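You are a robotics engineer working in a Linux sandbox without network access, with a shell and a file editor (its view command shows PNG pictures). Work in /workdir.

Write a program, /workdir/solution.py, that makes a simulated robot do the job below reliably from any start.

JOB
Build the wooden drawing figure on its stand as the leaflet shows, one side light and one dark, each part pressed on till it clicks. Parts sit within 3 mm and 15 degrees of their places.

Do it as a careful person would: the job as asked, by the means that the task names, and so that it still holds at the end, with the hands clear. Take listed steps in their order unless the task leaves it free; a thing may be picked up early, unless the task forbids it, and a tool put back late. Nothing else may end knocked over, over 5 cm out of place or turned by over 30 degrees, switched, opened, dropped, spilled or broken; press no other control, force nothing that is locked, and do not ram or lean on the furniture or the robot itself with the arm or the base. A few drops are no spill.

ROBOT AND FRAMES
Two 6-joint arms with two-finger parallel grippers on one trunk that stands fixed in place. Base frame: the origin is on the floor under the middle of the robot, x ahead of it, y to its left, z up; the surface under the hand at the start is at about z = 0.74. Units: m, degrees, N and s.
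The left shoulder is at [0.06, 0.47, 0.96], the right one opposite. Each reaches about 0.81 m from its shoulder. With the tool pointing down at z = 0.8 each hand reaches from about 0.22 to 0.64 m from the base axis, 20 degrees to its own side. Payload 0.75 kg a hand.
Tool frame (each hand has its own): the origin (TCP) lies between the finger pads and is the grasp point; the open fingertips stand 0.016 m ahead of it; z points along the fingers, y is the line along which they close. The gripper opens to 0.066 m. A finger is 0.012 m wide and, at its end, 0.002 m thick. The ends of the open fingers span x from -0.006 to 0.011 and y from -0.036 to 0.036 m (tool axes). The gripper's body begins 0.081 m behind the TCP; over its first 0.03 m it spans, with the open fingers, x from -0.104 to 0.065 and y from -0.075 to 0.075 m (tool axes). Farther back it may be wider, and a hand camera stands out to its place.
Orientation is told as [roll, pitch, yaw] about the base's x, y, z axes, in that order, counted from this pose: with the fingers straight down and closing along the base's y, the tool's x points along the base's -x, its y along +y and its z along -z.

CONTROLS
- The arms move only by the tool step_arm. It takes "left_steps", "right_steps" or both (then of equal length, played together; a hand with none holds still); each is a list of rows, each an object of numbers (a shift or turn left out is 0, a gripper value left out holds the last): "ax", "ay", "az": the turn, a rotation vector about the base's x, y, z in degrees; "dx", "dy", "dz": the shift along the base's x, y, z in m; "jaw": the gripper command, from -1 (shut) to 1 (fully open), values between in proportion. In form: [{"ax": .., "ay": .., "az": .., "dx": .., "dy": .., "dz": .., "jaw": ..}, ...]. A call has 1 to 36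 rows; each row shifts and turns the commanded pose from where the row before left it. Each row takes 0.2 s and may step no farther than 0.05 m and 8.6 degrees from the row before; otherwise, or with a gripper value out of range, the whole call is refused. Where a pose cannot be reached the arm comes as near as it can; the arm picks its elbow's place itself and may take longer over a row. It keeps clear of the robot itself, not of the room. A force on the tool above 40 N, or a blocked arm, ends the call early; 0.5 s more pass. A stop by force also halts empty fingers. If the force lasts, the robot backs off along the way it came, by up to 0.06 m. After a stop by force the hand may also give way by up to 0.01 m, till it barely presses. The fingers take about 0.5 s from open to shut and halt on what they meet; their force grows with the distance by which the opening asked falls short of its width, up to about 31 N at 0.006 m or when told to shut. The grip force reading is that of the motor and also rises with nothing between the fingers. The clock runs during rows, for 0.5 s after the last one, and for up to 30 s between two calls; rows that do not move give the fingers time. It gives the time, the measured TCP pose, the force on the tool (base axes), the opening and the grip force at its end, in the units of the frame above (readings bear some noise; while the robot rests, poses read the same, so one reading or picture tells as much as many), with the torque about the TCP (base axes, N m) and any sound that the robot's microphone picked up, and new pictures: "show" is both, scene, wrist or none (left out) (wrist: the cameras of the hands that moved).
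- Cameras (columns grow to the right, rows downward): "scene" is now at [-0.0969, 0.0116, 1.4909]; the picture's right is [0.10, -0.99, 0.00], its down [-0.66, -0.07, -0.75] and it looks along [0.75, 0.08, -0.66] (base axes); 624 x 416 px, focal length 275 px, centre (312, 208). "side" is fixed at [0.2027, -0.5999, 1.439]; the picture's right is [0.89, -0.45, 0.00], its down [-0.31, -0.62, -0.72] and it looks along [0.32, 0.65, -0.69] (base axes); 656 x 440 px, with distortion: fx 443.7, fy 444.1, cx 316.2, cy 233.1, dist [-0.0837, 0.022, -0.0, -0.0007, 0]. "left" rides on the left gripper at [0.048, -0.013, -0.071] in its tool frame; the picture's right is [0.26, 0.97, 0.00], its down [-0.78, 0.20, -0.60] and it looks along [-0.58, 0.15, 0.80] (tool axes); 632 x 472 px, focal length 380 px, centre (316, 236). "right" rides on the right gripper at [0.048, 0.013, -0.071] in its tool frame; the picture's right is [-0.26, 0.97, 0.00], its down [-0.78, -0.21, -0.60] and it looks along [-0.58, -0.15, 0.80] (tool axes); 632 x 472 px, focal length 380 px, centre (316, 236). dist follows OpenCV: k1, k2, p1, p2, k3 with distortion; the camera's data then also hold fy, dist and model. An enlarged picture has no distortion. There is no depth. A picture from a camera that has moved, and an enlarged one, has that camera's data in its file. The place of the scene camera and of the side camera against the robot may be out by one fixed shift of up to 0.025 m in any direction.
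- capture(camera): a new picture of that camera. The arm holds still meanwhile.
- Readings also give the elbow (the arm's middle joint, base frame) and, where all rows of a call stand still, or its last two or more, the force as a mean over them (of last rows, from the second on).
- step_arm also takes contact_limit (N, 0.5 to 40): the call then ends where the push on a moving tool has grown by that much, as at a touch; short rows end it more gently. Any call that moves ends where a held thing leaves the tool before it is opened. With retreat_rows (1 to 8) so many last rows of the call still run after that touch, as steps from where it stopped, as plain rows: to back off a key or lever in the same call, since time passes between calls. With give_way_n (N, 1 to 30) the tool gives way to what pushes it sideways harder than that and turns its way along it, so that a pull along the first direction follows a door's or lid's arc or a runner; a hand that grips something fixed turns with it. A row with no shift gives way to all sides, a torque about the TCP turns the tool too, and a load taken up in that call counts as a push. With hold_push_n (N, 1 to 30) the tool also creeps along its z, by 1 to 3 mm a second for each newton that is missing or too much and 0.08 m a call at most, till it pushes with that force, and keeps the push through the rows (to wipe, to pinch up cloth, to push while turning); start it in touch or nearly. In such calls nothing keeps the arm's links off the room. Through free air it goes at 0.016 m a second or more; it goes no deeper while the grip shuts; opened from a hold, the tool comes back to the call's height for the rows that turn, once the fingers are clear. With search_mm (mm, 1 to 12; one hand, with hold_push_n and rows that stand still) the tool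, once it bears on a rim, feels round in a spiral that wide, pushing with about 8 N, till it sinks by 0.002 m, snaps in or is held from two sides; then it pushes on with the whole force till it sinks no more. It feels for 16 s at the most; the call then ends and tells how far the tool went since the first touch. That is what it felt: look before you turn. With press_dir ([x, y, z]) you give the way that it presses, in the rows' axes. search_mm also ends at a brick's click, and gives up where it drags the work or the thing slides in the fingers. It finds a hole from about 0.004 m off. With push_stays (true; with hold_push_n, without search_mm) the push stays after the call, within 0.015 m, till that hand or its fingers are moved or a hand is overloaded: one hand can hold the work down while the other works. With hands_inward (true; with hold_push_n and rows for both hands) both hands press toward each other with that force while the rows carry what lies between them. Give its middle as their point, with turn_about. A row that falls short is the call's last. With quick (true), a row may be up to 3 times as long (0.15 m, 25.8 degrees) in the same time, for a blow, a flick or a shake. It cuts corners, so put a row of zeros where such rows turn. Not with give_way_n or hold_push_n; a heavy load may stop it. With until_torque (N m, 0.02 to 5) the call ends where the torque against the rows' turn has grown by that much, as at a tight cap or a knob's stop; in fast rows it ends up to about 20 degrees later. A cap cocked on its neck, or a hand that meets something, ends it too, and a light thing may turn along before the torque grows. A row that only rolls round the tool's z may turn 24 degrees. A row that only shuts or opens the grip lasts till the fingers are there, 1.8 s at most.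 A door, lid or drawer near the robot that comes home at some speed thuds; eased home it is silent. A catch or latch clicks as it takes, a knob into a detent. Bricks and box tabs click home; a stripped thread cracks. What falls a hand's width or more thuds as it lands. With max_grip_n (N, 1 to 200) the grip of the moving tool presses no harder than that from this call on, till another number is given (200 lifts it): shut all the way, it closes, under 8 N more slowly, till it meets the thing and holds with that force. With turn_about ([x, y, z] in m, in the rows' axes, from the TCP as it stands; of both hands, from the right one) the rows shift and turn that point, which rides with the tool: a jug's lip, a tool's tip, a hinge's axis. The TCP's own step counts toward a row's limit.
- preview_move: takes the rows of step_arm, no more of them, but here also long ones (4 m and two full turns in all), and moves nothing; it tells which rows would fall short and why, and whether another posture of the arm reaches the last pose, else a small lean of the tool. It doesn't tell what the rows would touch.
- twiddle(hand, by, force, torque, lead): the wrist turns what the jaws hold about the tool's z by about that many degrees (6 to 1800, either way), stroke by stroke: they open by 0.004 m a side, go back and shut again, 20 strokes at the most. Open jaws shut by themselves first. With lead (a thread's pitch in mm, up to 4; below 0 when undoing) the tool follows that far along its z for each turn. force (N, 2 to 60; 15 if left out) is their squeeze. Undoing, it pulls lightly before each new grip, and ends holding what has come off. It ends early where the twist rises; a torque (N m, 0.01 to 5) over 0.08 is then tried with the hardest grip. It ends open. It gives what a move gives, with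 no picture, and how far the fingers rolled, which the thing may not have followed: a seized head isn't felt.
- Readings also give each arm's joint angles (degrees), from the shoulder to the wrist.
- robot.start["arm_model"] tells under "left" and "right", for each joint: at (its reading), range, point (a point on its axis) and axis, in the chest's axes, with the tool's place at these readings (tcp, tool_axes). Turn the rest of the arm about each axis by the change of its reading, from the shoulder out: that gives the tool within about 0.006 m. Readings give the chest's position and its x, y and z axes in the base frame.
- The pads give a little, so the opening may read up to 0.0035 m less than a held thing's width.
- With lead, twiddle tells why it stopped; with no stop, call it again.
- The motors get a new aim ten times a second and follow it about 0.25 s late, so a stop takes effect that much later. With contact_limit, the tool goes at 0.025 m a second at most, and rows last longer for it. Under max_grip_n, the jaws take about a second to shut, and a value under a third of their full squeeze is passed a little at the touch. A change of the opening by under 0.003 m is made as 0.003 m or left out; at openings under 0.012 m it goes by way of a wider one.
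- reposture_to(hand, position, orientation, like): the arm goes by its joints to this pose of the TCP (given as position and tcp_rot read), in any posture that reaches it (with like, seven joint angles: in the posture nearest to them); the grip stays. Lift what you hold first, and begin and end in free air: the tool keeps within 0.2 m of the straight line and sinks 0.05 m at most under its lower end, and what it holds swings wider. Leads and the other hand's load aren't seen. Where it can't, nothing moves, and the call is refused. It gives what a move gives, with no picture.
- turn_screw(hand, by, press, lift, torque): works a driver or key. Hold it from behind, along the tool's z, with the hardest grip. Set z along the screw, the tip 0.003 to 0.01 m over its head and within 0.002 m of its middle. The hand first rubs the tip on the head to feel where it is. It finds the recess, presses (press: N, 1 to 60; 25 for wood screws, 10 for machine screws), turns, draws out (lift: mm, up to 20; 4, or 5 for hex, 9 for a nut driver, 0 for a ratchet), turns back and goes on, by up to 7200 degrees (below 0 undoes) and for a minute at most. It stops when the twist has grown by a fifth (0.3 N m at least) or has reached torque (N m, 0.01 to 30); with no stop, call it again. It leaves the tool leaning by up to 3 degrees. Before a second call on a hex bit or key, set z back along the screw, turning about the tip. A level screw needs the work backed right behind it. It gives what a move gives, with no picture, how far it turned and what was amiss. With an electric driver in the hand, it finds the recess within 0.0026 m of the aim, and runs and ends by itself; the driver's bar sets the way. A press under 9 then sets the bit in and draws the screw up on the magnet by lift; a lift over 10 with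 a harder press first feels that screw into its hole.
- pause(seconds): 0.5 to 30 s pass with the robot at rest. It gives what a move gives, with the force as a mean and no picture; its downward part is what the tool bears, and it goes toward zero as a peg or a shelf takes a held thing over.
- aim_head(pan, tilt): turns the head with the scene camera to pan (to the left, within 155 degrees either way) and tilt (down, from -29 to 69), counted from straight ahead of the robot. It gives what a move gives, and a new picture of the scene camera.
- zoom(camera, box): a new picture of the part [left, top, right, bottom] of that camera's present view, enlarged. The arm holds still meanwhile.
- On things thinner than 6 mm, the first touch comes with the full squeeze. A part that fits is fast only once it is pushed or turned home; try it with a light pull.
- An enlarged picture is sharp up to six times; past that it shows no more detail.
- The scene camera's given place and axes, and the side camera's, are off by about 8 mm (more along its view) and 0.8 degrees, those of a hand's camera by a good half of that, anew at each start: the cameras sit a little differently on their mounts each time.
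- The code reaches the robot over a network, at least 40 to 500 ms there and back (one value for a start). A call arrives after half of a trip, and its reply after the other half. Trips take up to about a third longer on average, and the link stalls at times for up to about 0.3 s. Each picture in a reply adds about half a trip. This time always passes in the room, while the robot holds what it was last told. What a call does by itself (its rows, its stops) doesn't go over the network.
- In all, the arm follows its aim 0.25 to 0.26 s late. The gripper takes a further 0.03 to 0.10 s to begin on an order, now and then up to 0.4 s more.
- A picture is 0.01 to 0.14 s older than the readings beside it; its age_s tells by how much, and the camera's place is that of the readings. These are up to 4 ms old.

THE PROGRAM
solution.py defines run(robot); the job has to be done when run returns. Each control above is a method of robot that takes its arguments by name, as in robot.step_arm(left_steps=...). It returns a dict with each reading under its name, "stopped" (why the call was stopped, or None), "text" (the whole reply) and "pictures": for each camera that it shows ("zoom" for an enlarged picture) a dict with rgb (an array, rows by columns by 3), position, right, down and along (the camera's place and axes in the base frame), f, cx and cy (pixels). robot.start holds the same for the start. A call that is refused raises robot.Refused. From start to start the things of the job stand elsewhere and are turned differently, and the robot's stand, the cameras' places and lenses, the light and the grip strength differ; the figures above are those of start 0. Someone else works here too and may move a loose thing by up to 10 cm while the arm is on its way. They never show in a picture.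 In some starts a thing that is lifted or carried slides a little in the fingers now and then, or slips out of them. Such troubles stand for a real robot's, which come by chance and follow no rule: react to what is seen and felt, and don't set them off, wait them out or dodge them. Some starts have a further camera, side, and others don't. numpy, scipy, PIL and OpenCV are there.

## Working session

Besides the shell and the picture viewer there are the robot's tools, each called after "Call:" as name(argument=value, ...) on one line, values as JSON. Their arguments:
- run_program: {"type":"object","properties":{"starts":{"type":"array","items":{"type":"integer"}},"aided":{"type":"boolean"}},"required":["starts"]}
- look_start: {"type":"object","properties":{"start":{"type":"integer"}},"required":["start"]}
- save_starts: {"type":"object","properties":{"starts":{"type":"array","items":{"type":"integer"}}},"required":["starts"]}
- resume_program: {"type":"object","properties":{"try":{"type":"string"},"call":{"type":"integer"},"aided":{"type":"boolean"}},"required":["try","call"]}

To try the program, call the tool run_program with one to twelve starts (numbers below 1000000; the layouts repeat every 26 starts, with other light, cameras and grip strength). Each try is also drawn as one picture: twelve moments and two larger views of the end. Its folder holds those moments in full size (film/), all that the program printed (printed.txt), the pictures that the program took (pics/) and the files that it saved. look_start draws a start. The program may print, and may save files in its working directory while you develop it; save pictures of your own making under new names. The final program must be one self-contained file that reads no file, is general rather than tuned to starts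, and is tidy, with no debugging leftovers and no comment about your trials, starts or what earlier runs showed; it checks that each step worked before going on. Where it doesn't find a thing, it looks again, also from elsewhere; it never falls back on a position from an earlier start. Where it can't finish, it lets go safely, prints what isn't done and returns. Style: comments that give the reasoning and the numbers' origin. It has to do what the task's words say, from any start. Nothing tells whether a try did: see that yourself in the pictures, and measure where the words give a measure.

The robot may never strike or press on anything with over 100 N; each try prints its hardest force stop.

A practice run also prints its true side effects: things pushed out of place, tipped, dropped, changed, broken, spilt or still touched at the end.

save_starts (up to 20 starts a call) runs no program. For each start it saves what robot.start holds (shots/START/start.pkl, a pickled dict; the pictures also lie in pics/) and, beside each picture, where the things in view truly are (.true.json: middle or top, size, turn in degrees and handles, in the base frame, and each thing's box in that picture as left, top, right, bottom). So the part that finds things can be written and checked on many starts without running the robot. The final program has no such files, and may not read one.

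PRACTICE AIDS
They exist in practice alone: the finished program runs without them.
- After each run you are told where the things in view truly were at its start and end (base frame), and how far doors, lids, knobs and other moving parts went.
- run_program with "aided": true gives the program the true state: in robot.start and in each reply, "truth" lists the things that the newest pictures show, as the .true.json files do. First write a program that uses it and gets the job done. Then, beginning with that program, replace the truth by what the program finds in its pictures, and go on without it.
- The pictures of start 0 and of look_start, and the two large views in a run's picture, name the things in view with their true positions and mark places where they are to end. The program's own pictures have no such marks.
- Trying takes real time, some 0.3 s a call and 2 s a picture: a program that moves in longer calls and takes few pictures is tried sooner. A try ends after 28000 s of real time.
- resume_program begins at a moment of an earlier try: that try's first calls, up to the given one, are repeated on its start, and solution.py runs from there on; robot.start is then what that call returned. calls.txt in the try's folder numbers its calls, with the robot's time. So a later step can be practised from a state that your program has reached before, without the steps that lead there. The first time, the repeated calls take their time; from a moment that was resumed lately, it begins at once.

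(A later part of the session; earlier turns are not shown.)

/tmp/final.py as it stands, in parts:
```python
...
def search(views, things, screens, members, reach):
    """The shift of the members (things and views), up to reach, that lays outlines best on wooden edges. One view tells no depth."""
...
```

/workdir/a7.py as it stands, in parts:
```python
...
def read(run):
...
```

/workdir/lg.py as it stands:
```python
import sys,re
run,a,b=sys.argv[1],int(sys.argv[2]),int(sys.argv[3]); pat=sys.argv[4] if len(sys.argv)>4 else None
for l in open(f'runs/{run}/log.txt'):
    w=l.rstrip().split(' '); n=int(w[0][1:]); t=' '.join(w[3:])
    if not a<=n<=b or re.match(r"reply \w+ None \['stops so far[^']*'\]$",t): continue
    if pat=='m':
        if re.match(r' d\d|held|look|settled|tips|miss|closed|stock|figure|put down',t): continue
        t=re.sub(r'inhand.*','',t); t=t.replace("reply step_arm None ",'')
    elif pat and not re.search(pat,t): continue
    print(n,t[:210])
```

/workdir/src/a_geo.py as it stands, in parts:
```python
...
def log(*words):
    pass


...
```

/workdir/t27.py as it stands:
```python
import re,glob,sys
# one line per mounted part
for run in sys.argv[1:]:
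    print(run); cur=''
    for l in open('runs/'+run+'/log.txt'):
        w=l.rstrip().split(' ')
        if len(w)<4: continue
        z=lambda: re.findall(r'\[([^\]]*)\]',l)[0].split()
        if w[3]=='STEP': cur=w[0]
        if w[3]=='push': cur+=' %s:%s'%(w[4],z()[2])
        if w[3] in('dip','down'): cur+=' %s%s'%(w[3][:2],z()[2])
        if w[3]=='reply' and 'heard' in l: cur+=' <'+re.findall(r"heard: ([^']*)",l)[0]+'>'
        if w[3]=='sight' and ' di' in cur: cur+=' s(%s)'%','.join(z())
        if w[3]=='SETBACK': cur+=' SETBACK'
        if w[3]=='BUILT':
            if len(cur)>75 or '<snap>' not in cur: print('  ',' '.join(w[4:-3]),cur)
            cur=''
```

View /workdir/runs/045_start69/film.png

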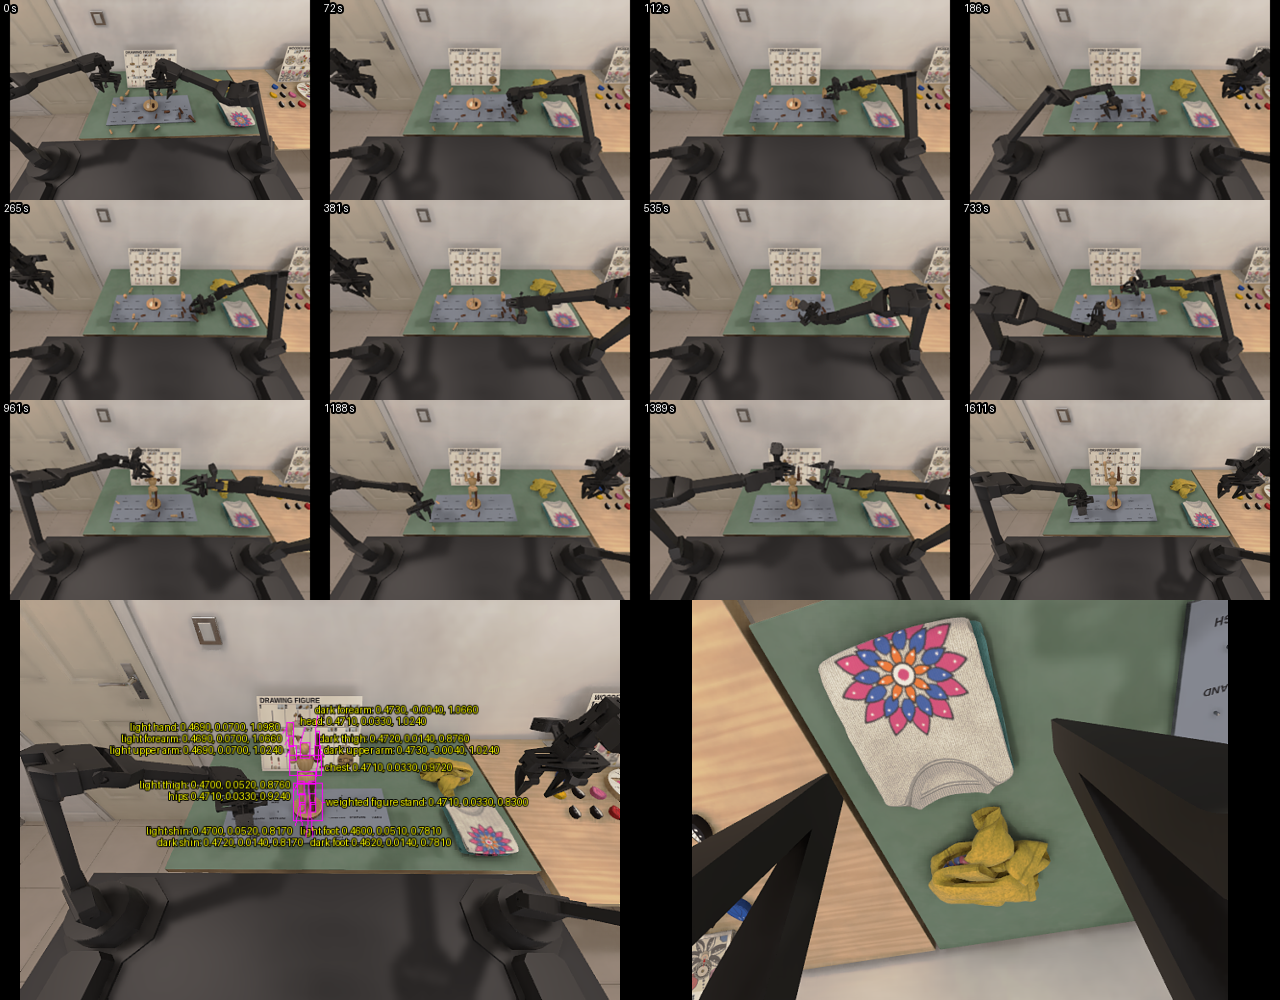

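```bash
cd /workdir && awk '/^#(903|906|907|908|909|910|911|912|913|914|915|916|917|918|919|920|921|922|923|924|925) /{p=1;print substr($0,1,200);next} /^#/{p=0} p&&/left_(position|joint)|stopped|out of reach|left_force/{print "    " substr($0,1,220)}' runs/045_start69/raw.txt
```

```text
#903 capture {'camera': 'left'} 
#906 step_arm {'left_steps': ('13 rows', [0.0422, 0.0446, -0.0076], None)} 
    left_position: [0.467, 0.0278, 1.0923]
    left_force: [-4.0, 9.2, 0.7]
    left_joint angles: [66.4, 66.1, 0.0, 16.2, -98.2, 97.0, 79.3]
#907 step_arm {'left_steps': ('7 rows', [-0.0039, -0.0066, -0.0093], None)} 
    left_position: [0.4682, 0.0242, 1.0713]
    left_force: [6.4, -13.6, -3.6]
    left_joint angles: [66.4, 67.0, 0.0, 18.8, -98.4, 97.1, 81.2]
#908 step_arm {'left_steps': ('14 rows', [-0.0037, 0.0099, 0.0243], None)} 
    left_position: [0.4652, 0.0313, 1.0962]
    left_force: [0.2, 1.1, -5.5]
    left_joint angles: [66.5, 67.9, 0.0, 10.6, -97.2, 97.4, 81.3]
#909 step_arm {'left_steps': ('36 rows', [-0.0656, 0.1541, 0.2034], None)} 
    left_position: [0.4418, 0.083, 1.2323]
    left_force: [1.7, -7.1, 4.6]
    left_joint angles: [66.5, 57.8, 0.0, 1.9, -98.4, 97.6, 61.7]
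    stopped in row 36 (left hand): the arm was blocked; the commanded pose is now the measured one
#910 step_arm {'left_steps': ('1 rows', [0, 0, 0], None)} 
    left_position: [0.4418, 0.083, 1.2324]
    left_force: [2.2, -7.1, 4.4]
    left_joint angles: [66.5, 57.8, 0.0, 1.9, -98.4, 97.6, 61.7]
#911 reposture_to {'hand': 'left', 'position': [0.44076764264248747, 0.08937357697676679, 1.2469800541044527], 'orientation': [-131.63962617639035, -84.12134406271872, 165.8038919504625], 'like': [66.
    left_position: [0.4436, 0.0787, 1.2294]
    left_force: [1.4, -4.3, 0.9]
    left_joint angles: [66.5, 56.1, 0.0, 6.3, -98.2, 97.6, 63.7]
#912 step_arm {'left_steps': ('1 rows', [0, 0, 0], None)} 
    left_position: [0.4436, 0.0788, 1.2297]
    left_force: [1.0, -3.4, 0.2]
    left_joint angles: [66.5, 56.1, 0.0, 6.3, -98.2, 97.6, 63.7]
#913 step_arm {'right_steps': ('1 rows', [0, 0, 0], None)} 
    left_position: [0.4436, 0.079, 1.2299]
    left_force: [0.8, -3.7, 0.5]
    left_joint angles: [66.5, 56.1, 0.0, 6.2, -98.2, 97.6, 63.7]
#914 step_arm {'right_steps': ('15 rows', [-0.1205, -0.3046, -0.0768], None)} 
    left_position: [0.4423, 0.0831, 1.2364]
    left_force: [3.9, -7.4, 7.2]
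    left_joint angles: [66.5, 56.1, 0.0, 4.7, -98.2, 97.6, 62.9]
#915 step_arm {'left_steps': ('36 rows', [-0.0472, 0.1486, -0.3669], None)} 
    left_position: [0.462, 0.0891, 1.213]
    left_force: [-4.7, 9.2, -10.0]
    left_joint angles: [64.4, 56.6, 0.0, 2.6, -89.4, 98.2, 51.6]
    left hand out of reach, approached as far as the arm can: row 3 (row 3: joint 3 at its end (1 is at the shoulder); short by 0.013 m and 7.0 degrees)
#916 step_arm {'left_steps': ('1 rows', [0, 0, 0], None)} 
    left_position: [0.462, 0.0891, 1.213]
    left_force: [-5.0, 9.2, -9.5]
    left_joint angles: [64.4, 56.6, 0.0, 2.7, -89.4, 98.2, 51.6]
#917 reposture_to {'hand': 'left', 'position': [0.46123518315249656, 0.09514595478050715, 1.227903370464246], 'orientation': [57.00455439443787, -82.52137771014124, -25.002091945912085], 'like': [64.1
    left_position: [0.4627, 0.0882, 1.2143]
    left_force: [1.3, -5.9, 4.3]
    left_joint angles: [64.4, 54.5, 0.0, 6.7, -89.2, 98.1, 53.5]
#918 step_arm {'right_steps': ('1 rows', [0, 0, 0], None)} 
    left_position: [0.4627, 0.0883, 1.2145]
    left_force: [2.2, -5.5, 3.0]
    left_joint angles: [64.3, 54.5, 0.0, 6.6, -89.2, 98.1, 53.5]
#919 step_arm {'left_steps': ('30 rows', [-0.0691, 0.1508, -0.4234], None)} 
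    left_position: [0.4835, 0.1046, 1.1824]
    left_force: [-4.7, 8.9, -11.7]
    left_joint angles: [60.8, 55.2, 0.0, 3.1, -77.1, 101.2, 40.3]
    left hand out of reach, approached as far as the arm can: row 3 (row 3: joint 3 at its end (1 is at the shoulder); short by 0.009 m and 3.0 degrees)
#920 step_arm {'left_steps': ('1 rows', [0, 0, 0], None)} 
    left_position: [0.4833, 0.1048, 1.1824]
    left_force: [-4.5, 8.0, -9.9]
    left_joint angles: [60.8, 55.2, 0.0, 3.1, -77.0, 101.3, 40.2]
#921 reposture_to {'hand': 'left', 'position': [0.48302933950735816, 0.11022770192759455, 1.1973674197722084], 'orientation': [46.92853259173367, -65.96940694535618, -17.81979635867801], 'like': [60.5
    left_position: [0.4838, 0.1044, 1.1869]
    left_force: [4.0, -6.7, 7.9]
    left_joint angles: [60.7, 53.6, 0.0, 5.5, -76.7, 100.5, 41.3]
#922 step_arm {'right_steps': ('1 rows', [0, 0, 0], None)} 
    left_position: [0.4838, 0.1044, 1.1867]
    left_force: [4.7, -8.0, 8.7]
    left_joint angles: [60.7, 54.2, 0.0, 4.3, -76.8, 100.6, 40.8]
#923 step_arm {'left_steps': ('27 rows', [-0.0933, 0.1323, -0.3928], None)} 
    left_position: [0.4977, 0.1147, 1.1701]
    left_force: [5.3, -8.4, 8.2]
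    left_joint angles: [58.1, 54.2, 0.0, 3.2, -69.8, 101.8, 32.7]
    left hand out of reach, approached as far as the arm can: row 2 (row 2: joint 3 at its end (1 is at the shoulder); short by 0.009 m and 3.0 degrees)
#924 step_arm {'left_steps': ('1 rows', [0, 0, 0], None)} 
    left_position: [0.4976, 0.1147, 1.1701]
    left_force: [4.6, -8.8, 8.6]
    left_joint angles: [58.1, 54.2, 0.0, 3.1, -69.7, 101.8, 32.7]
#925 step_arm {'left_steps': ('7 rows', [-0.0017, 0.0078, 0.0211], None)} 
    left_position: [0.4986, 0.1157, 1.176]
    left_force: [0.6, -2.7, -3.9]
    left_joint angles: [58.0, 49.3, 0.0, 12.2, -69.3, 99.9, 35.6]
```

```bash
cd /workdir && python3 lg.py 045_start52 860 1040 'sight|closed|push|STEP|BUILT|SETB|reply|dip|down|eased|held|roll' | cut -c1-200 | sed -e 's/ off \[.*//'
```

```text
863 closed 5 14.90 12.32
864 closed 200 11.80 12.32
866 held d367 liha:0.84 [-1.8 -0.0 0.0] [-4.5 -2.7 -7.9] 11.80 1
873 held d371 liha:0.82 [-0.1 -0.0 0.0] [0.1 0.6 0.2] 11.50 1
875 roll 0.89 0.90 0.89 0.26 0.28 0.74
875 sight [-10.5 -34.8 36.7] [-3.5 0.2 7.4]
879 held d375 liha:0.81 [-0.1 -0.0 0.0] [0.0 -0.0 0.1] 11.50 1
881 roll 0.91 0.91 0.91 0.43 0.31 -0.26
881 sight [-2.3 -1.1 10.1] [-0.2 1.2 -0.8]
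886 held d379 liha:0.84 [-0.1 -0.0 -0.0] [-0.0 0.1 -0.0] 11.50 1
888 roll 0.92 0.92 0.92 0.24 0.33 -0.29
888 sight [-0.8 0.5 13.4] [-0.4 0.7 -0.7]
890 held d383 liha:0.84 [-0.0 0.0 0.0] [-0.0 0.0 -0.0] 11.50 1
892 roll 0.92 0.91 0.91 0.39 0.33 -0.27
892 sight [-1.9 -0.7 14.4] [-0.3 0.8 -0.6]
893 dip [0.7 -0.9 8.4] [-3.2 4.7 3.0]
894 down [1.2 -0.9 6.5] [0.3 -3.1 7.2]
895 push 3 [2.3 -0.3 6.0] [-4.9 8.1 7.5] 11.50
896 held d387 liha:0.72 [-0.6 -0.2 0.2] [-0.5 0.6 2.2] 11.50 2
898 roll 0.91 0.91 0.92 0.45 0.32 -1.24
898 sight [1.3 -0.1 6.0] [1.3 3.8 -2.9]
901 push 3 [1.5 0.1 5.6] [-4.9 8.0 8.1] 11.50
902 push 6 [1.0 1.1 5.5] [-4.3 7.1 12.1] 11.50
903 eased [1.0 1.3 5.6] [-3.9 3.6 2.8]
904 held d391 liha:0.80 [-0.0 -0.1 0.0] [0.1 -0.0 0.3] 11.50 1
906 roll 0.92 0.92 0.92 0.44 0.42 -0.11
906 sight [0.7 0.2 5.6] [1.3 0.7 1.8]
909 SETBACK the light hand doesn't go down its pin
917 put down 1 [0.7 0.9 -0.5] [-8.1 7.6 5.3]
929 STEP light hand left 7.94 True False [0.0 0.0] True [9.6 -2.8 -0.1] [-0.1 0.0 -10.0]
938 closed 5 12.40 12.32
939 closed 200 11.80 12.32
941 held d403 liha:0.87 [-1.0 0.1 1.1] [-5.0 -2.7 0.1] 11.80 1
947 held d407 liha:0.77 [0.5 -0.0 0.4] [0.0 2.4 -0.0] 11.80 1
949 roll 0.87 0.87 0.88 0.38 0.40 -0.12
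949 sight [-14.3 -37.4 33.0] [-3.4 1.3 0.9]
953 held d411 liha:0.79 [-0.0 -0.0 0.0] [-0.0 -0.1 -0.1] 11.80 1
955 roll 0.92 0.91 0.92 0.43 0.44 -0.07
955 sight [-2.5 -0.8 17.1] [-0.5 0.4 0.2]
958 held d415 liha:0.76 [-0.1 -0.0 0.0] [-0.0 0.1 -0.1] 11.80 1
960 roll 0.91 0.91 0.91 0.44 0.47 -0.14
960 sight [-0.7 -0.0 13.6] [-0.4 1.1 0.1]
962 dip [0.9 0.1 5.6] [-2.2 3.2 3.0]
963 down [0.3 0.6 1.5] [0.2 -1.4 5.1]
964 held d419 liha:0.69 [0.0 -0.0 0.0] [-0.0 -0.0 -0.0] 11.80 1
966 roll 0.91 0.91 0.91 0.45 0.43 0.07
966 sight [0.2 0.2 0.9] [-0.4 2.2 0.3]
968 push 3 [0.8 -0.4 0.9] [-2.6 4.4 6.2] 11.80
969 reply step_arm None ['heard: snap']
969 push 6 [1.1 -0.0 -0.3] [-5.2 6.5 9.6] 11.80
970 push 9 [1.7 -0.1 -0.2] [-1.6 0.0 11.0] 11.80
971 push 12 [1.4 -0.0 -0.4] [-3.5 2.4 16.0] 11.80
972 push 15 [1.5 0.1 -0.7] [-2.5 3.4 20.7] 11.80
973 eased [1.1 0.3 -0.7] [1.1 -1.2 1.5]
974 held d423 liha:0.70 [-0.1 0.1 -0.2] [-0.1 -0.8 -0.3] 11.80 1
976 roll 0.91 0.91 0.91 0.43 0.35 -0.13
976 sight [0.3 0.1 -0.2] [-0.7 1.3 0.2]
980 BUILT light hand 1 [0.0 -0.0 0.2]
980 STEP dark hand right 6.11 True False [0.0 0.0] True [9.5 2.0 2.5] [-2.4 -0.6 9.7]
991 closed 5 12.40 12.42
992 closed 200 11.80 12.42
994 held d430 daha:0.93 [2.5 -0.3 -0.8] [-6.1 -0.1 -0.3] 11.80 1
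1001 held d434 daha:0.93 [0.0 -0.0 0.1] [0.0 -0.2 -0.1] 11.80 1
1003 roll 0.91 0.91 0.91 0.89 0.24 1.49
1003 sight [12.2 -37.6 16.4] [-0.6 -0.2 0.8]
1008 held d438 daha:0.93 [-0.0 0.0 0.1] [-0.2 -0.5 -0.2] 11.80 1
1010 roll 0.91 0.91 0.91 0.45 0.25 0.21
1010 sight [0.7 -0.4 13.5] [0.1 -0.8 -1.2]
1011 dip [-1.3 0.3 5.7] [-1.0 -0.8 3.8]
1012 down [-0.2 0.3 1.3] [1.3 1.9 5.0]
1013 held d442 daha:0.88 [-0.0 -0.0 0.0] [-0.1 -0.1 -0.0] 11.80 1
1015 roll 0.86 0.85 0.86 0.53 0.18 0.51
1015 sight [-0.4 0.1 1.1] [-0.0 -1.9 -0.9]
1017 push 3 [-0.6 -0.6 0.9] [-1.6 -2.2 7.6] 11.80
1018 reply step_arm None ['heard: snap']
1018 push 6 [-0.2 -0.4 -0.1] [0.0 -2.9 11.1] 11.80
1019 push 9 [-0.4 -0.2 -0.2] [-3.1 -5.3 13.1] 11.80
1020 push 12 [-0.6 0.6 -0.2] [-2.7 -6.2 15.2] 11.80
1021 push 15 [-0.7 0.7 -0.4] [0.5 -2.1 20.4] 11.80
1022 eased [-0.8 0.1 -0.1] [1.2 0.7 2.4]
1023 held d446 daha:0.84 [0.2 0.0 0.2] [-0.2 -0.4 -0.0] 11.80 1
1025 roll 0.90 0.89 0.89 0.54 0.22 0.52
1025 sight [-0.3 0.1 0.0] [0.2 -2.1 -1.5]
1029 BUILT dark hand 1 [-0.0 0.0 -1.5]
```

```bash
cd /workdir && grep -E "BUILT|heard" runs/045_start52/log.txt | cut -c1-120 | awk '{$2="";$3="";print}'; python3 t27.py 045_start52 045_start65 045_start60 045_start70 045_start80 045_start59 045_start68 045_start69 2>&1 | cut -c1-260
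```

```text
c185   reply step_arm None ['heard: snap']
c190   BUILT light foot 0 [-0.0 -0.0 0.2]
c266   reply step_arm None ['heard: snap']
c271   BUILT dark foot 0 [-0.0 0.0 1.1]
c308   reply step_arm None ['heard: snap']
c313   BUILT light shin 0 [0.0 -0.0 0.0]
c355   reply step_arm None ['heard: snap']
c360   BUILT dark shin 0 [0.0 -0.0 -0.0]
c400   reply step_arm None ['heard: snap']
c405   BUILT light thigh 0 [-0.0 -0.0 0.0]
c442   reply step_arm None ['heard: snap']
c447   BUILT dark thigh 0 [-0.0 0.0 -0.0]
c486   reply step_arm None ['heard: snap']
c492   BUILT hips 0 [-0.0 0.0 0.8]
c534   reply step_arm None ['heard: snap']
c540   BUILT chest 0 [-0.0 0.0 0.6]
c637   BUILT head 1 [-0.0 -0.0 -0.0]
c680   reply step_arm None ['heard: snap']
c691   BUILT light upper arm 1 [-0.0 -0.0 0.0]
c732   reply step_arm None ['heard: snap']
c743   BUILT dark upper arm 1 [0.0 0.0 -0.0]
c781   reply step_arm None ['heard: snap']
c792   BUILT light forearm 1 [-0.0 -0.0 0.0]
c842   reply step_arm None ['heard: snap']
c853   BUILT dark forearm 1 [-0.0 0.0 -0.0]
c969   reply step_arm None ['heard: snap']
c980   BUILT light hand 1 [0.0 -0.0 0.2]
c1018   reply step_arm None ['heard: snap']
c1029   BUILT dark hand 1 [-0.0 0.0 -1.5]
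045_start52
   head 1 c540 di6.3 do4.2 3:1.6 s(-0.0,-0.1,0.8) 3:0.6 6:0.6 9:0.6 12:0.6 15:0.6 s(0.1,-0.1,0.8) s(0.1,0.0,0.8) 3:0.9 6:0.8 9:1.0 12:1.0 15:0.9 s(0.1,-0.0,0.9) s(0.0,0.0,0.9) 3:0.8 6:0.8 9:0.8 12:0.8 15:0.7 s(0.2,0.0,1.0)
   light upper arm 1 c637 di6.2 do5.7 3:0.8 s(0.1,-0.2,0.5) 3:1.5 <snap> 6:0.4 9:0.5 12:0.4 15:0.2 s(0.4,-0.2,0.0)
   dark upper arm 1 c691 di6.9 do0.9 s(0.1,-0.3,1.3) 3:0.2 <snap> 6:-0.8 9:-0.8 12:-0.9 15:-1.0 s(-0.0,0.1,-0.0)
   light forearm 1 c743 di5.7 do2.5 s(0.3,-0.0,1.3) 3:1.1 <snap> 6:0.1 9:0.1 12:-0.1 15:-0.2 s(0.1,-0.2,0.1)
   dark forearm 1 c792 di5.8 do1.5 s(0.2,-0.7,1.2) 3:1.2 <snap> 6:0.3 9:0.2 12:0.1 15:-0.0 s(-0.2,-0.5,0.2)
   light hand 1 c929 di5.6 do1.5 s(0.2,0.2,0.9) 3:0.9 <snap> 6:-0.3 9:-0.2 12:-0.4 15:-0.7 s(0.3,0.1,-0.2)
   dark hand 1 c980 di5.7 do1.3 s(-0.4,0.1,1.1) 3:0.9 <snap> 6:-0.1 9:-0.2 12:-0.2 15:-0.4 s(-0.3,0.1,0.0)
045_start65
   dark foot 0 c273 di5.5 do1.3 s(-0.4,-0.2,1.0) 3:0.2 6:-0.4 <snap> 9:-0.5 <pop> s(-0.5,-0.3,0.1) <snap>
   light forearm 0 c768 di6.3 do5.6 3:1.4 s(0.3,-0.1,0.5) 3:-0.2 6:0.2 9:0.0 12:0.0 15:-1.9 s(-0.1,0.0,-0.2) s(-0.1,-0.0,-0.1) 3:-0.2 6:-0.0 9:-0.0 12:-0.3 15:-0.6 s(-0.1,-0.0,-0.2)
045_start60
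   light foot 0 c123 di7.0 do6.2 3:0.7 s(0.5,-0.1,1.9) 3:1.7 6:1.7 9:1.8 12:1.7 15:1.7 s(0.6,-0.0,1.6) s(0.0,0.5,1.3) 3:0.7 6:0.6 <snap> 9:-3.5
045_start70
045_start80
   dark foot 0 c269 di6.7 do1.0 s(-1.1,0.2,1.1) 3:0.4 6:0.5 9:0.5 12:0.5 15:0.6 s(-1.2,0.0,0.2) <snap>
045_start59
045_start68
045_start69
   dark foot 0 c184 di7.3 do7.2 3:6.2 s(-0.3,0.2,6.9) 3:3.9 6:3.5 9:3.5 12:3.0 15:0.2 s(-1.1,0.0,3.6) s(0.4,-0.1,0.5) 3:0.1 <snap> 6:-0.7
```

```bash
cd /workdir && cat > t44.py <<'E'
import re,sys,glob,numpy as np,collections
D=collections.defaultdict(list)
for run in sorted(glob.glob('runs/0[34]*')):
    try: L=open(run+'/log.txt').read().split('\n')
    except: continue
    if int(run[5:8])<36: continue
    name=None; last=None
    for l in L:
        if ' STEP ' in l: name=re.search(r'STEP (.*?) (left|right) ',l).group(1); last=None
        w=l.split()
        if len(w)<4: continue
        if w[3]=='sight': last=[float(x) for x in re.findall(r'-?\d+\.\d',l[l.index('sight'):])[:6]]
        if 'snap' in l and 'reply' in l and last and last[2]<3: D[name.replace('light ','').replace('dark ','')].append(last[2]); last=None
for k,v in D.items(): print(k,len(v),np.percentile(v,[0,10,25,50,75,90]).round(1))
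print(sorted(D['head']))
E
python3 t44.py; python3 lg.py 045_start52 540 640 'sight|closed|push|STEP|BUILT|SETB|reply|dip|down|eased|held' | cut -c1-200 | sed -e 's/ off \[.*//'; grep -n -i "heard" runs/045_start52/raw.txt | head -30
```

```text
foot 57 [-0.1  0.2  0.5  1.   1.2  1.3]
shin 52 [0.8 1.2 1.3 1.4 1.6 1.9]
thigh 50 [0.6 0.9 1.  1.2 1.3 1.8]
hips 28 [0.2 0.7 1.1 1.8 2.1 2.3]
head 26 [1.3 1.6 1.7 1.8 1.9 2. ]
upper arm 40 [0.5 0.7 0.9 1.1 1.2 1.4]
forearm 47 [0.7 1.  1.1 1.2 1.4 1.7]
hand 45 [0.6 1.  1.1 1.3 1.4 1.7]
chest 22 [1.1 1.1 1.8 2.2 2.3 2.4]
[1.3, 1.4, 1.5, 1.6, 1.6, 1.7, 1.7, 1.7, 1.7, 1.7, 1.7, 1.8, 1.8, 1.8, 1.8, 1.8, 1.9, 1.9, 1.9, 1.9, 1.9, 1.9, 2.0, 2.0, 2.1, 2.1]
540 BUILT chest 0 [-0.0 0.0 0.6]
540 STEP head left 0.40 True False [0.0 0.0] True [0.2 -8.8 -4.7] [-0.1 4.7 -8.8]
550 closed 5 27.90 27.40
551 closed 200 27.30 27.40
553 held d224 he:0.74 [0.5 -0.1 -0.3] [0.5 -0.2 -0.0] 27.30 1
560 held d228 he:0.73 [-0.0 -0.0 0.0] [-0.0 0.0 0.0] 27.30 1
562 sight [-31.2 -1.4 55.8] [-0.7 -0.6 -0.8]
568 held d232 he:0.71 [-0.0 -0.0 0.0] [-0.0 0.1 -0.0] 27.30 1
570 sight [0.4 1.8 15.2] [1.1 0.2 1.3]
574 held d236 he:0.72 [-0.0 -0.0 0.0] [-0.1 0.4 0.1] 27.30 1
576 sight [-0.0 0.3 14.2] [0.6 0.3 1.9]
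580 dip [-0.0 -2.0 6.3] [-1.9 2.5 1.2]
581 down [0.9 -0.4 4.2] [-0.2 -0.9 4.8]
582 push 3 [1.2 -0.8 1.6] [-3.9 3.8 6.4] 27.30
583 held d240 he:0.60 [0.1 0.0 -0.0] [-0.0 0.2 0.1] 27.30 1
585 sight [-0.0 -0.1 0.8] [-0.4 0.8 0.5]
587 push 3 [-0.6 -1.5 0.6] [-1.9 1.9 6.7] 27.30
588 push 6 [-0.6 -1.4 0.6] [-8.3 7.4 9.6] 27.30
589 push 9 [-0.1 -1.2 0.6] [-2.5 4.3 13.3] 27.30
590 push 12 [-0.3 -1.2 0.6] [-8.5 7.9 16.8] 27.30
591 push 15 [-0.3 -1.2 0.6] [-1.6 3.8 21.0] 27.30
592 eased [-0.7 -1.4 0.6] [4.9 -4.4 4.8]
593 held d244 he:0.60 [0.1 0.0 -0.0] [-0.1 0.2 0.1] 27.30 1
595 sight [0.1 -0.1 0.8] [-0.8 0.3 0.7]
603 held d248 he:0.53 [-0.0 -0.4 -0.2] [0.1 -0.1 -0.4] 27.30 1
605 sight [0.1 0.0 0.8] [-0.8 0.4 0.8]
606 push 3 [-0.1 -0.7 0.9] [-9.6 7.0 5.4] 27.30
607 push 6 [0.2 -0.2 0.8] [-8.9 8.4 7.7] 27.30
608 push 9 [0.9 -0.1 1.0] [-2.3 3.7 14.8] 27.30
609 push 12 [1.1 -0.3 1.0] [-7.1 5.3 15.3] 27.30
610 push 15 [1.2 -0.4 0.9] [-0.9 2.1 21.6] 27.30
611 eased [1.0 -0.6 1.0] [9.0 -6.9 5.2]
612 held d252 he:0.63 [0.1 -0.0 0.0] [-0.1 0.4 0.1] 27.30 1
614 sight [0.1 -0.0 0.9] [-0.6 0.4 0.9]
622 held d256 he:0.59 [-0.1 -0.1 -0.1] [0.2 0.0 -0.3] 27.30 1
624 sight [0.0 0.0 0.9] [-0.6 0.3 0.4]
625 push 3 [-0.1 -0.6 0.8] [-9.3 7.8 5.4] 27.30
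626 push 6 [0.1 -0.5 0.8] [-7.7 6.6 7.7] 27.30
627 push 9 [0.6 -0.5 0.8] [-5.2 3.4 13.6] 27.30
628 push 12 [0.7 -0.2 0.8] [5.0 -1.2 18.8] 27.30
629 push 15 [0.6 -0.5 0.7] [-1.8 3.8 22.4] 27.30
630 eased [-0.1 -0.7 0.7] [-2.2 1.9 0.5]
631 held d260 he:0.58 [-0.0 0.0 -0.0] [-0.1 0.4 0.2] 27.30 1
633 sight [0.2 0.0 1.0] [-0.3 0.0 -0.1]
637 BUILT head 1 [-0.0 -0.0 -0.0]
637 STEP light upper arm left 0.00 True False [0.0 0.0] True [0.2 -9.4 -3.4] [-0.1 3.4 -9.4]
2798:heard: snap
4021:heard: snap
4638:heard: snap
5305:heard: snap
5928:heard: snap
6545:heard: snap
7146:heard: snap
7891:heard: snap
10080:heard: snap
10857:heard: snap
11568:heard: snap
12483:heard: snap
14166:heard: snap
14877:heard: snap
```

```bash
cd /workdir && python3 lg.py 045_start60 0 1100 'STEP|SETB|figure|put down' | cut -c1-200 | sed -e 's/\[0.0 0.0\].*//' -e 's/figure d[0-9]* .* None/figure/'
```

```text
10 STEP chest left 20.90 False False 
27 put down 1 [-3.7 -0.2 0.6] [-8.3 2.6 8.5]
31 STEP hips right 11.69 False False [1.0 0.0] True [5.6 -3.2 -7.7] [6.6 -3.8 6.4]
50 put down 0.70 [1.1 -0.1 1.5] [-5.7 -7.0 9.6]
54 STEP dark hand right 18.47 False False 
73 put down 1 [-0.7 1.1 -1.7] [-5.6 -8.0 7.5]
77 STEP light foot right 22.71 False False 
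96 put down 1 [1.5 -1.1 2.3] [-11.0 -6.8 6.0]
100 STEP light foot right 12.82 False False 
119 put down 1 [2.3 -0.4 1.8] [-6.7 -1.6 9.4]
123 STEP light foot right 10.57 True False 
136 figure 0.85 [467.6 -26.2 750.0] [-0.0 -0.2 -89.3]
204 STEP dark foot right 6.07 False False 
225 put down 1 [0.1 -0.2 2.5] [-9.8 -4.5 7.1]
229 STEP dark foot right 4.94 True False 
242 figure 0.74 [467.4 -25.9 750.3] [-0.1 -0.2 -89.4]
271 STEP light shin left 3.79 True False 
285 figure 0.68 [467.2 -26.0 750.8] [-0.1 -0.3 -89.7]
322 STEP dark shin right 0.95 True False 
338 figure 0.63 [467.0 -25.8 751.0] [-0.0 -0.3 -89.6]
369 STEP light thigh left 0.61 True False 
383 figure 0.68 [466.8 -25.9 751.3] [0.0 -0.3 -89.7]
412 STEP dark thigh right 1.44 True False 
428 figure 0.66 [466.6 -25.8 751.4] [0.0 -0.2 -89.5]
456 STEP hips right 1.99 True False 
470 figure 0.67 [466.6 -25.9 751.6] [0.0 -0.3 -89.7]
509 STEP chest left 9.21 False False 
529 put down 0.70 [-0.8 1.6 -0.9] [-1.1 0.0 3.5]
533 STEP chest left 2.47 True False 
546 figure 0.69 [466.6 -25.8 751.5] [0.0 -0.3 -90.3]
594 STEP head left 0.40 True False 
610 figure 0.70 [466.4 -25.9 751.5] [0.1 -0.3 -93.1]
644 STEP light upper arm left 0.01 True False 
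658 figure 0.69 [466.6 -25.9 751.4] [0.0 -0.2 -93.6]
695 STEP dark upper arm right 0.45 True False 
709 figure 0.69 [466.5 -25.7 751.5] [-0.1 0.0 -93.8]
740 STEP light forearm left 0.94 True False 
755 figure 0.68 [466.7 -25.8 751.3] [-0.2 0.2 -94.0]
790 STEP dark forearm right 0.01 True False 
804 figure 0.71 [466.7 -25.8 751.3] [-0.3 0.2 -93.8]
842 STEP light hand left 5.52 True False 
846 STEP light hand left 6.97 True False 
859 figure 0.70 [467.8 -26.4 751.3] [-0.3 0.4 -91.7]
951 STEP dark hand right 6.88 True False 
968 figure 0.09 [465.5 -15.8 751.8] [-0.4 0.
968 figure d404 st:0.71 lifo:0.31 dafo:0.54 lish:0.54 dash:0.75 lith:0.76 dath:0.86 hi:0.72 ch:0.85 he:0.70 liupar:0.75 daupar:0.85 lifa:0.83 dafa:0.82 liha:0.68 0 0.72 [454.6 26.8 751.5] [-0.1 0.6 -9
994 SETBACK the dark hand and its seat don't show where they should
1002 put down 1 [2.2 -0.0 0.9] [-11.0 -7.6 10.3]
1015 figure 0.23 [456.5 26.8 751.3] [0.2 0.8
1015 figure d423 st:0.70 lifo:0.31 dafo:0.50 lish:0.45 dash:0.76 lith:0.75 dath:0.84 hi:0.71 ch:0.86 he:0.67 liupar:0.72 daupar:0.86 lifa:0.80 dafa:0.80 liha:0.61 0 0.70 [456.1 26.9 751.6] [0.1 0.9 -9
1015 STEP dark hand right 4.16 True False 
1030 figure 0.23 [456.5 26.9 751.3] [0.2 0.8
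1030 figure d430 st:0.71 lifo:0.38 dafo:0.50 lish:0.49 dash:0.75 lith:0.75 dath:0.83 hi:0.71 ch:0.87 he:0.70 liupar:0.78 daupar:0.84 lifa:0.84 dafa:0.82 liha:0.66 0 0.72 [456.1 27.0 751.5] [0.2 0.9 -9
1082 figure 0.71 [455.6 27.1 751.8
```

View /workdir/runs/045_start60/film.png

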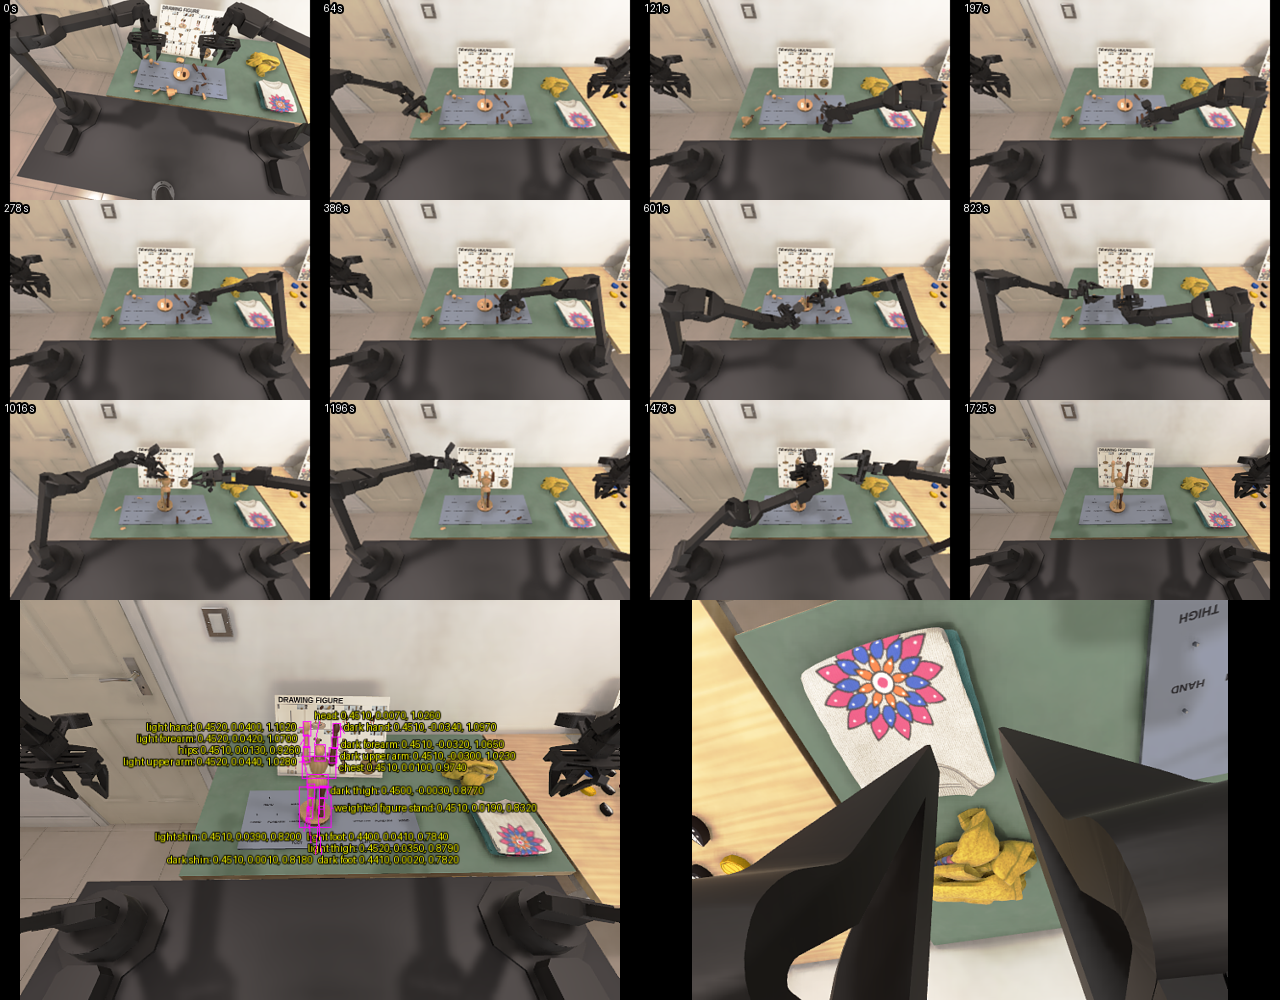

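```bash
cd /workdir && python3 lg.py 045_start60 846 952 'sight|closed|push|STEP|BUILT|SETB|reply|dip|down|eased|held|roll|settled' | cut -c1-230 | sed -e 's/ off \[.*site/ site/'; python3 lg.py 045_start60 470 594 'sight|closed|push|STEP|BUILT|SETB|reply|dip|down|eased|roll|settled' | cut -c1-230 | sed -e 's/ off \[.*site/ site/'
```

```text
846 STEP light hand left 6.97 True False [0.0 0.0] True [9.8 2.0 -0.1] [-0.1 0.0 -10.0]
855 closed 5 12.40 12.32
856 closed 200 11.90 12.32
858 held d355 liha:0.84 [-0.3 -0.1 1.1] [0.7 -5.9 -0.9] 11.90 1
865 held d359 liha:0.73 [-0.1 -0.0 0.0] [0.0 0.3 0.1] 11.90 1
867 roll 0.86 0.59 0.86 0.45 0.87 -3.85
867 sight [4.6 -32.8 33.8] [-3.2 0.3 -11.2] site [465.6 -25.8 751.5] [-0.3 0.4 -91.9]
871 reply step_arm None ['heard: snap']
877 held d363 liha:0.53 [-0.1 -0.1 -0.0] [0.1 -0.3 0.3] 11.80 1
880 held d367 liha:0.55 [-0.1 -0.0 -0.0] [0.0 -0.2 0.2] 11.80 1
882 roll 0.85 0.84 0.83 0.22 0.47 -0.05
882 sight [-0.7 0.4 0.1] [0.4 1.9 -0.5] site [465.8 -24.4 751.6] [-0.3 0.4 -91.0]
890 settled False False 1.80
891 held d371 liha:0.61 [0.0 -0.1 0.1] [0.1 0.6 0.3] 11.90 1
894 held d375 liha:0.62 [-0.0 0.0 -0.0] [0.0 -0.2 -0.1] 11.90 1
896 roll 0.89 0.86 0.84 0.21 0.51 -0.21
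896 sight [-1.1 0.2 0.3] [1.7 4.3 -2.2] site [467.4 -23.1 751.7] [-0.3 0.4 -91.0]
904 settled False True 7.35
905 held d379 liha:0.67 [-0.1 -0.1 -0.1] [0.1 -0.7 0.1] 11.90 1
908 held d383 liha:0.64 [-0.0 -0.0 0.0] [0.1 -0.2 0.0] 11.90 1
910 roll 0.76 0.79 0.71 0.45 0.55 2.83
910 sight [-0.9 0.0 0.4] [1.2 2.5 4.5] site [467.3 -19.2 751.7] [-0.3 0.4 -91.5]
918 settled False False 0.36
919 held d387 liha:0.59 [0.1 0.1 0.0] [-0.1 0.3 -0.2] 11.90 1
921 roll 0.81 0.79 0.65 0.44 0.44 -0.15
921 sight [-0.8 0.1 0.1] [1.1 3.1 0.4] site [467.9 -18.5 751.8] [-0.3 0.4 -90.4]
929 settled False False 0.88
930 held d391 liha:0.61 [0.1 0.1 0.1] [-0.0 0.4 -0.2] 11.90 1
932 roll 0.80 0.77 0.72 0.47 0.53 0.32
932 sight [-0.9 0.4 0.3] [0.9 2.1 0.3] site [468.3 -16.5 751.8] [-0.4 0.4 -90.5]
940 settled False False 1.07
941 dip [-2.2 -1.2 -3.2] [5.8 -14.2 -7.1]
942 down [-0.2 -0.2 -2.7] [-2.3 5.9 -3.1]
944 eased [-1.4 0.4 -3.3] [3.9 -10.5 3.5]
945 held d395 liha:0.69 [0.1 0.1 -0.0] [-0.0 -0.1 -0.2] 11.90 1
947 roll 0.82 0.82 0.66 0.48 0.55 0.11
947 sight [-1.0 0.3 -0.1] [1.4 3.2 1.9] site [468.3 -15.7 751.8] [-0.4 0.4 -91.2]
951 BUILT light hand 0 [0.0 0.0 1.9]
951 STEP dark hand right 6.88 True False [0.0 0.0] True [9.4 -2.8 -1.8] [-1.7 0.5 -9.8]
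477 sight [6.2 -41.8 39.9] [-0.8 0.1 2.0] site [466.2 -25.6 751.7] [0.0 -0.3 -89.8]
483 sight [-1.3 2.1 17.8] [0.0 -0.6 0.0] site [466.2 -25.5 751.7] [0.0 -0.3 -89.8]
487 settled True False 2.10
490 sight [-0.1 1.2 16.3] [-0.3 -0.7 -0.3] site [466.3 -25.6 751.7] [0.0 -0.3 -89.6]
494 settled True False 0.63
495 dip [0.3 0.0 7.0] [-2.9 -5.5 3.2]
496 down [-0.2 1.5 7.4] [-7.0 -10.9 5.4]
497 push 3 [-0.0 1.1 -0.3] [-2.5 -5.2 5.6] 58.40
500 sight [0.5 1.2 0.3] [2.4 -3.0 -2.8] site [466.6 -25.6 751.7] [0.0 -0.3 -91.7]
502 push 3 [0.1 0.4 -0.0] [-3.5 -6.5 7.1] 58.10
503 reply step_arm None ['heard: snap']
503 push 6 [0.2 0.5 -2.1] [-4.9 -7.9 9.6] 58.10
504 eased [0.1 0.5 -2.2] [-2.4 -2.9 2.2]
509 BUILT hips 0 [-0.0 0.0 -2.8]
509 STEP chest left 9.21 False False [0.0 0.0] False [0.0 8.3 -5.6] [-0.0 -5.6 -8.3]
521 closed 5 44.70 46.85
522 closed 12 44.50 46.85
529 put down 0.70 [-0.8 1.6 -0.9] [-1.1 0.0 3.5]
533 STEP chest left 2.47 True False [0.0 0.0] True [-0.2 -7.0 -7.2] [-0.2 -7.2 7.0]
542 closed 5 30.70 30.36
543 closed 200 30.00 30.36
553 sight [-18.9 1.1 71.5] [-0.3 -6.8 3.3] site [466.5 -26.3 751.6] [-0.0 -0.3 -94.4]
561 sight [1.7 -1.1 10.9] [-1.4 0.0 -1.4] site [466.5 -26.3 751.6] [0.0 -0.3 -93.9]
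562 settled True True 2.13
565 sight [1.1 -0.8 12.8] [-0.3 0.1 -0.1] site [466.5 -26.2 751.6] [0.0 -0.3 -93.8]
573 settled False False 2.52
576 sight [-1.1 -0.6 11.6] [-0.6 0.3 0.6] site [466.6 -26.1 751.6] [0.0 -0.3 -93.9]
582 settled True False 1.19
583 dip [0.2 0.4 7.3] [1.0 -0.6 2.8]
584 down [-0.7 0.1 2.9] [2.7 -2.4 4.3]
587 sight [0.1 -0.5 2.0] [-1.4 0.5 0.7] site [466.5 -26.1 751.6] [0.1 -0.3 -93.7]
589 reply step_arm None ['heard: snap']
589 push 3 [-0.5 0.5 0.6] [-11.7 10.8 3.3] 30.00
590 eased [-0.8 0.1 0.2] [7.4 -7.1 6.5]
594 BUILT chest 0 [-0.0 -0.0 0.7]
594 STEP head left 0.40 True False [0.0 0.0] True [-0.6 -8.8 -4.7] [0.3 4.7 -8.8]
```

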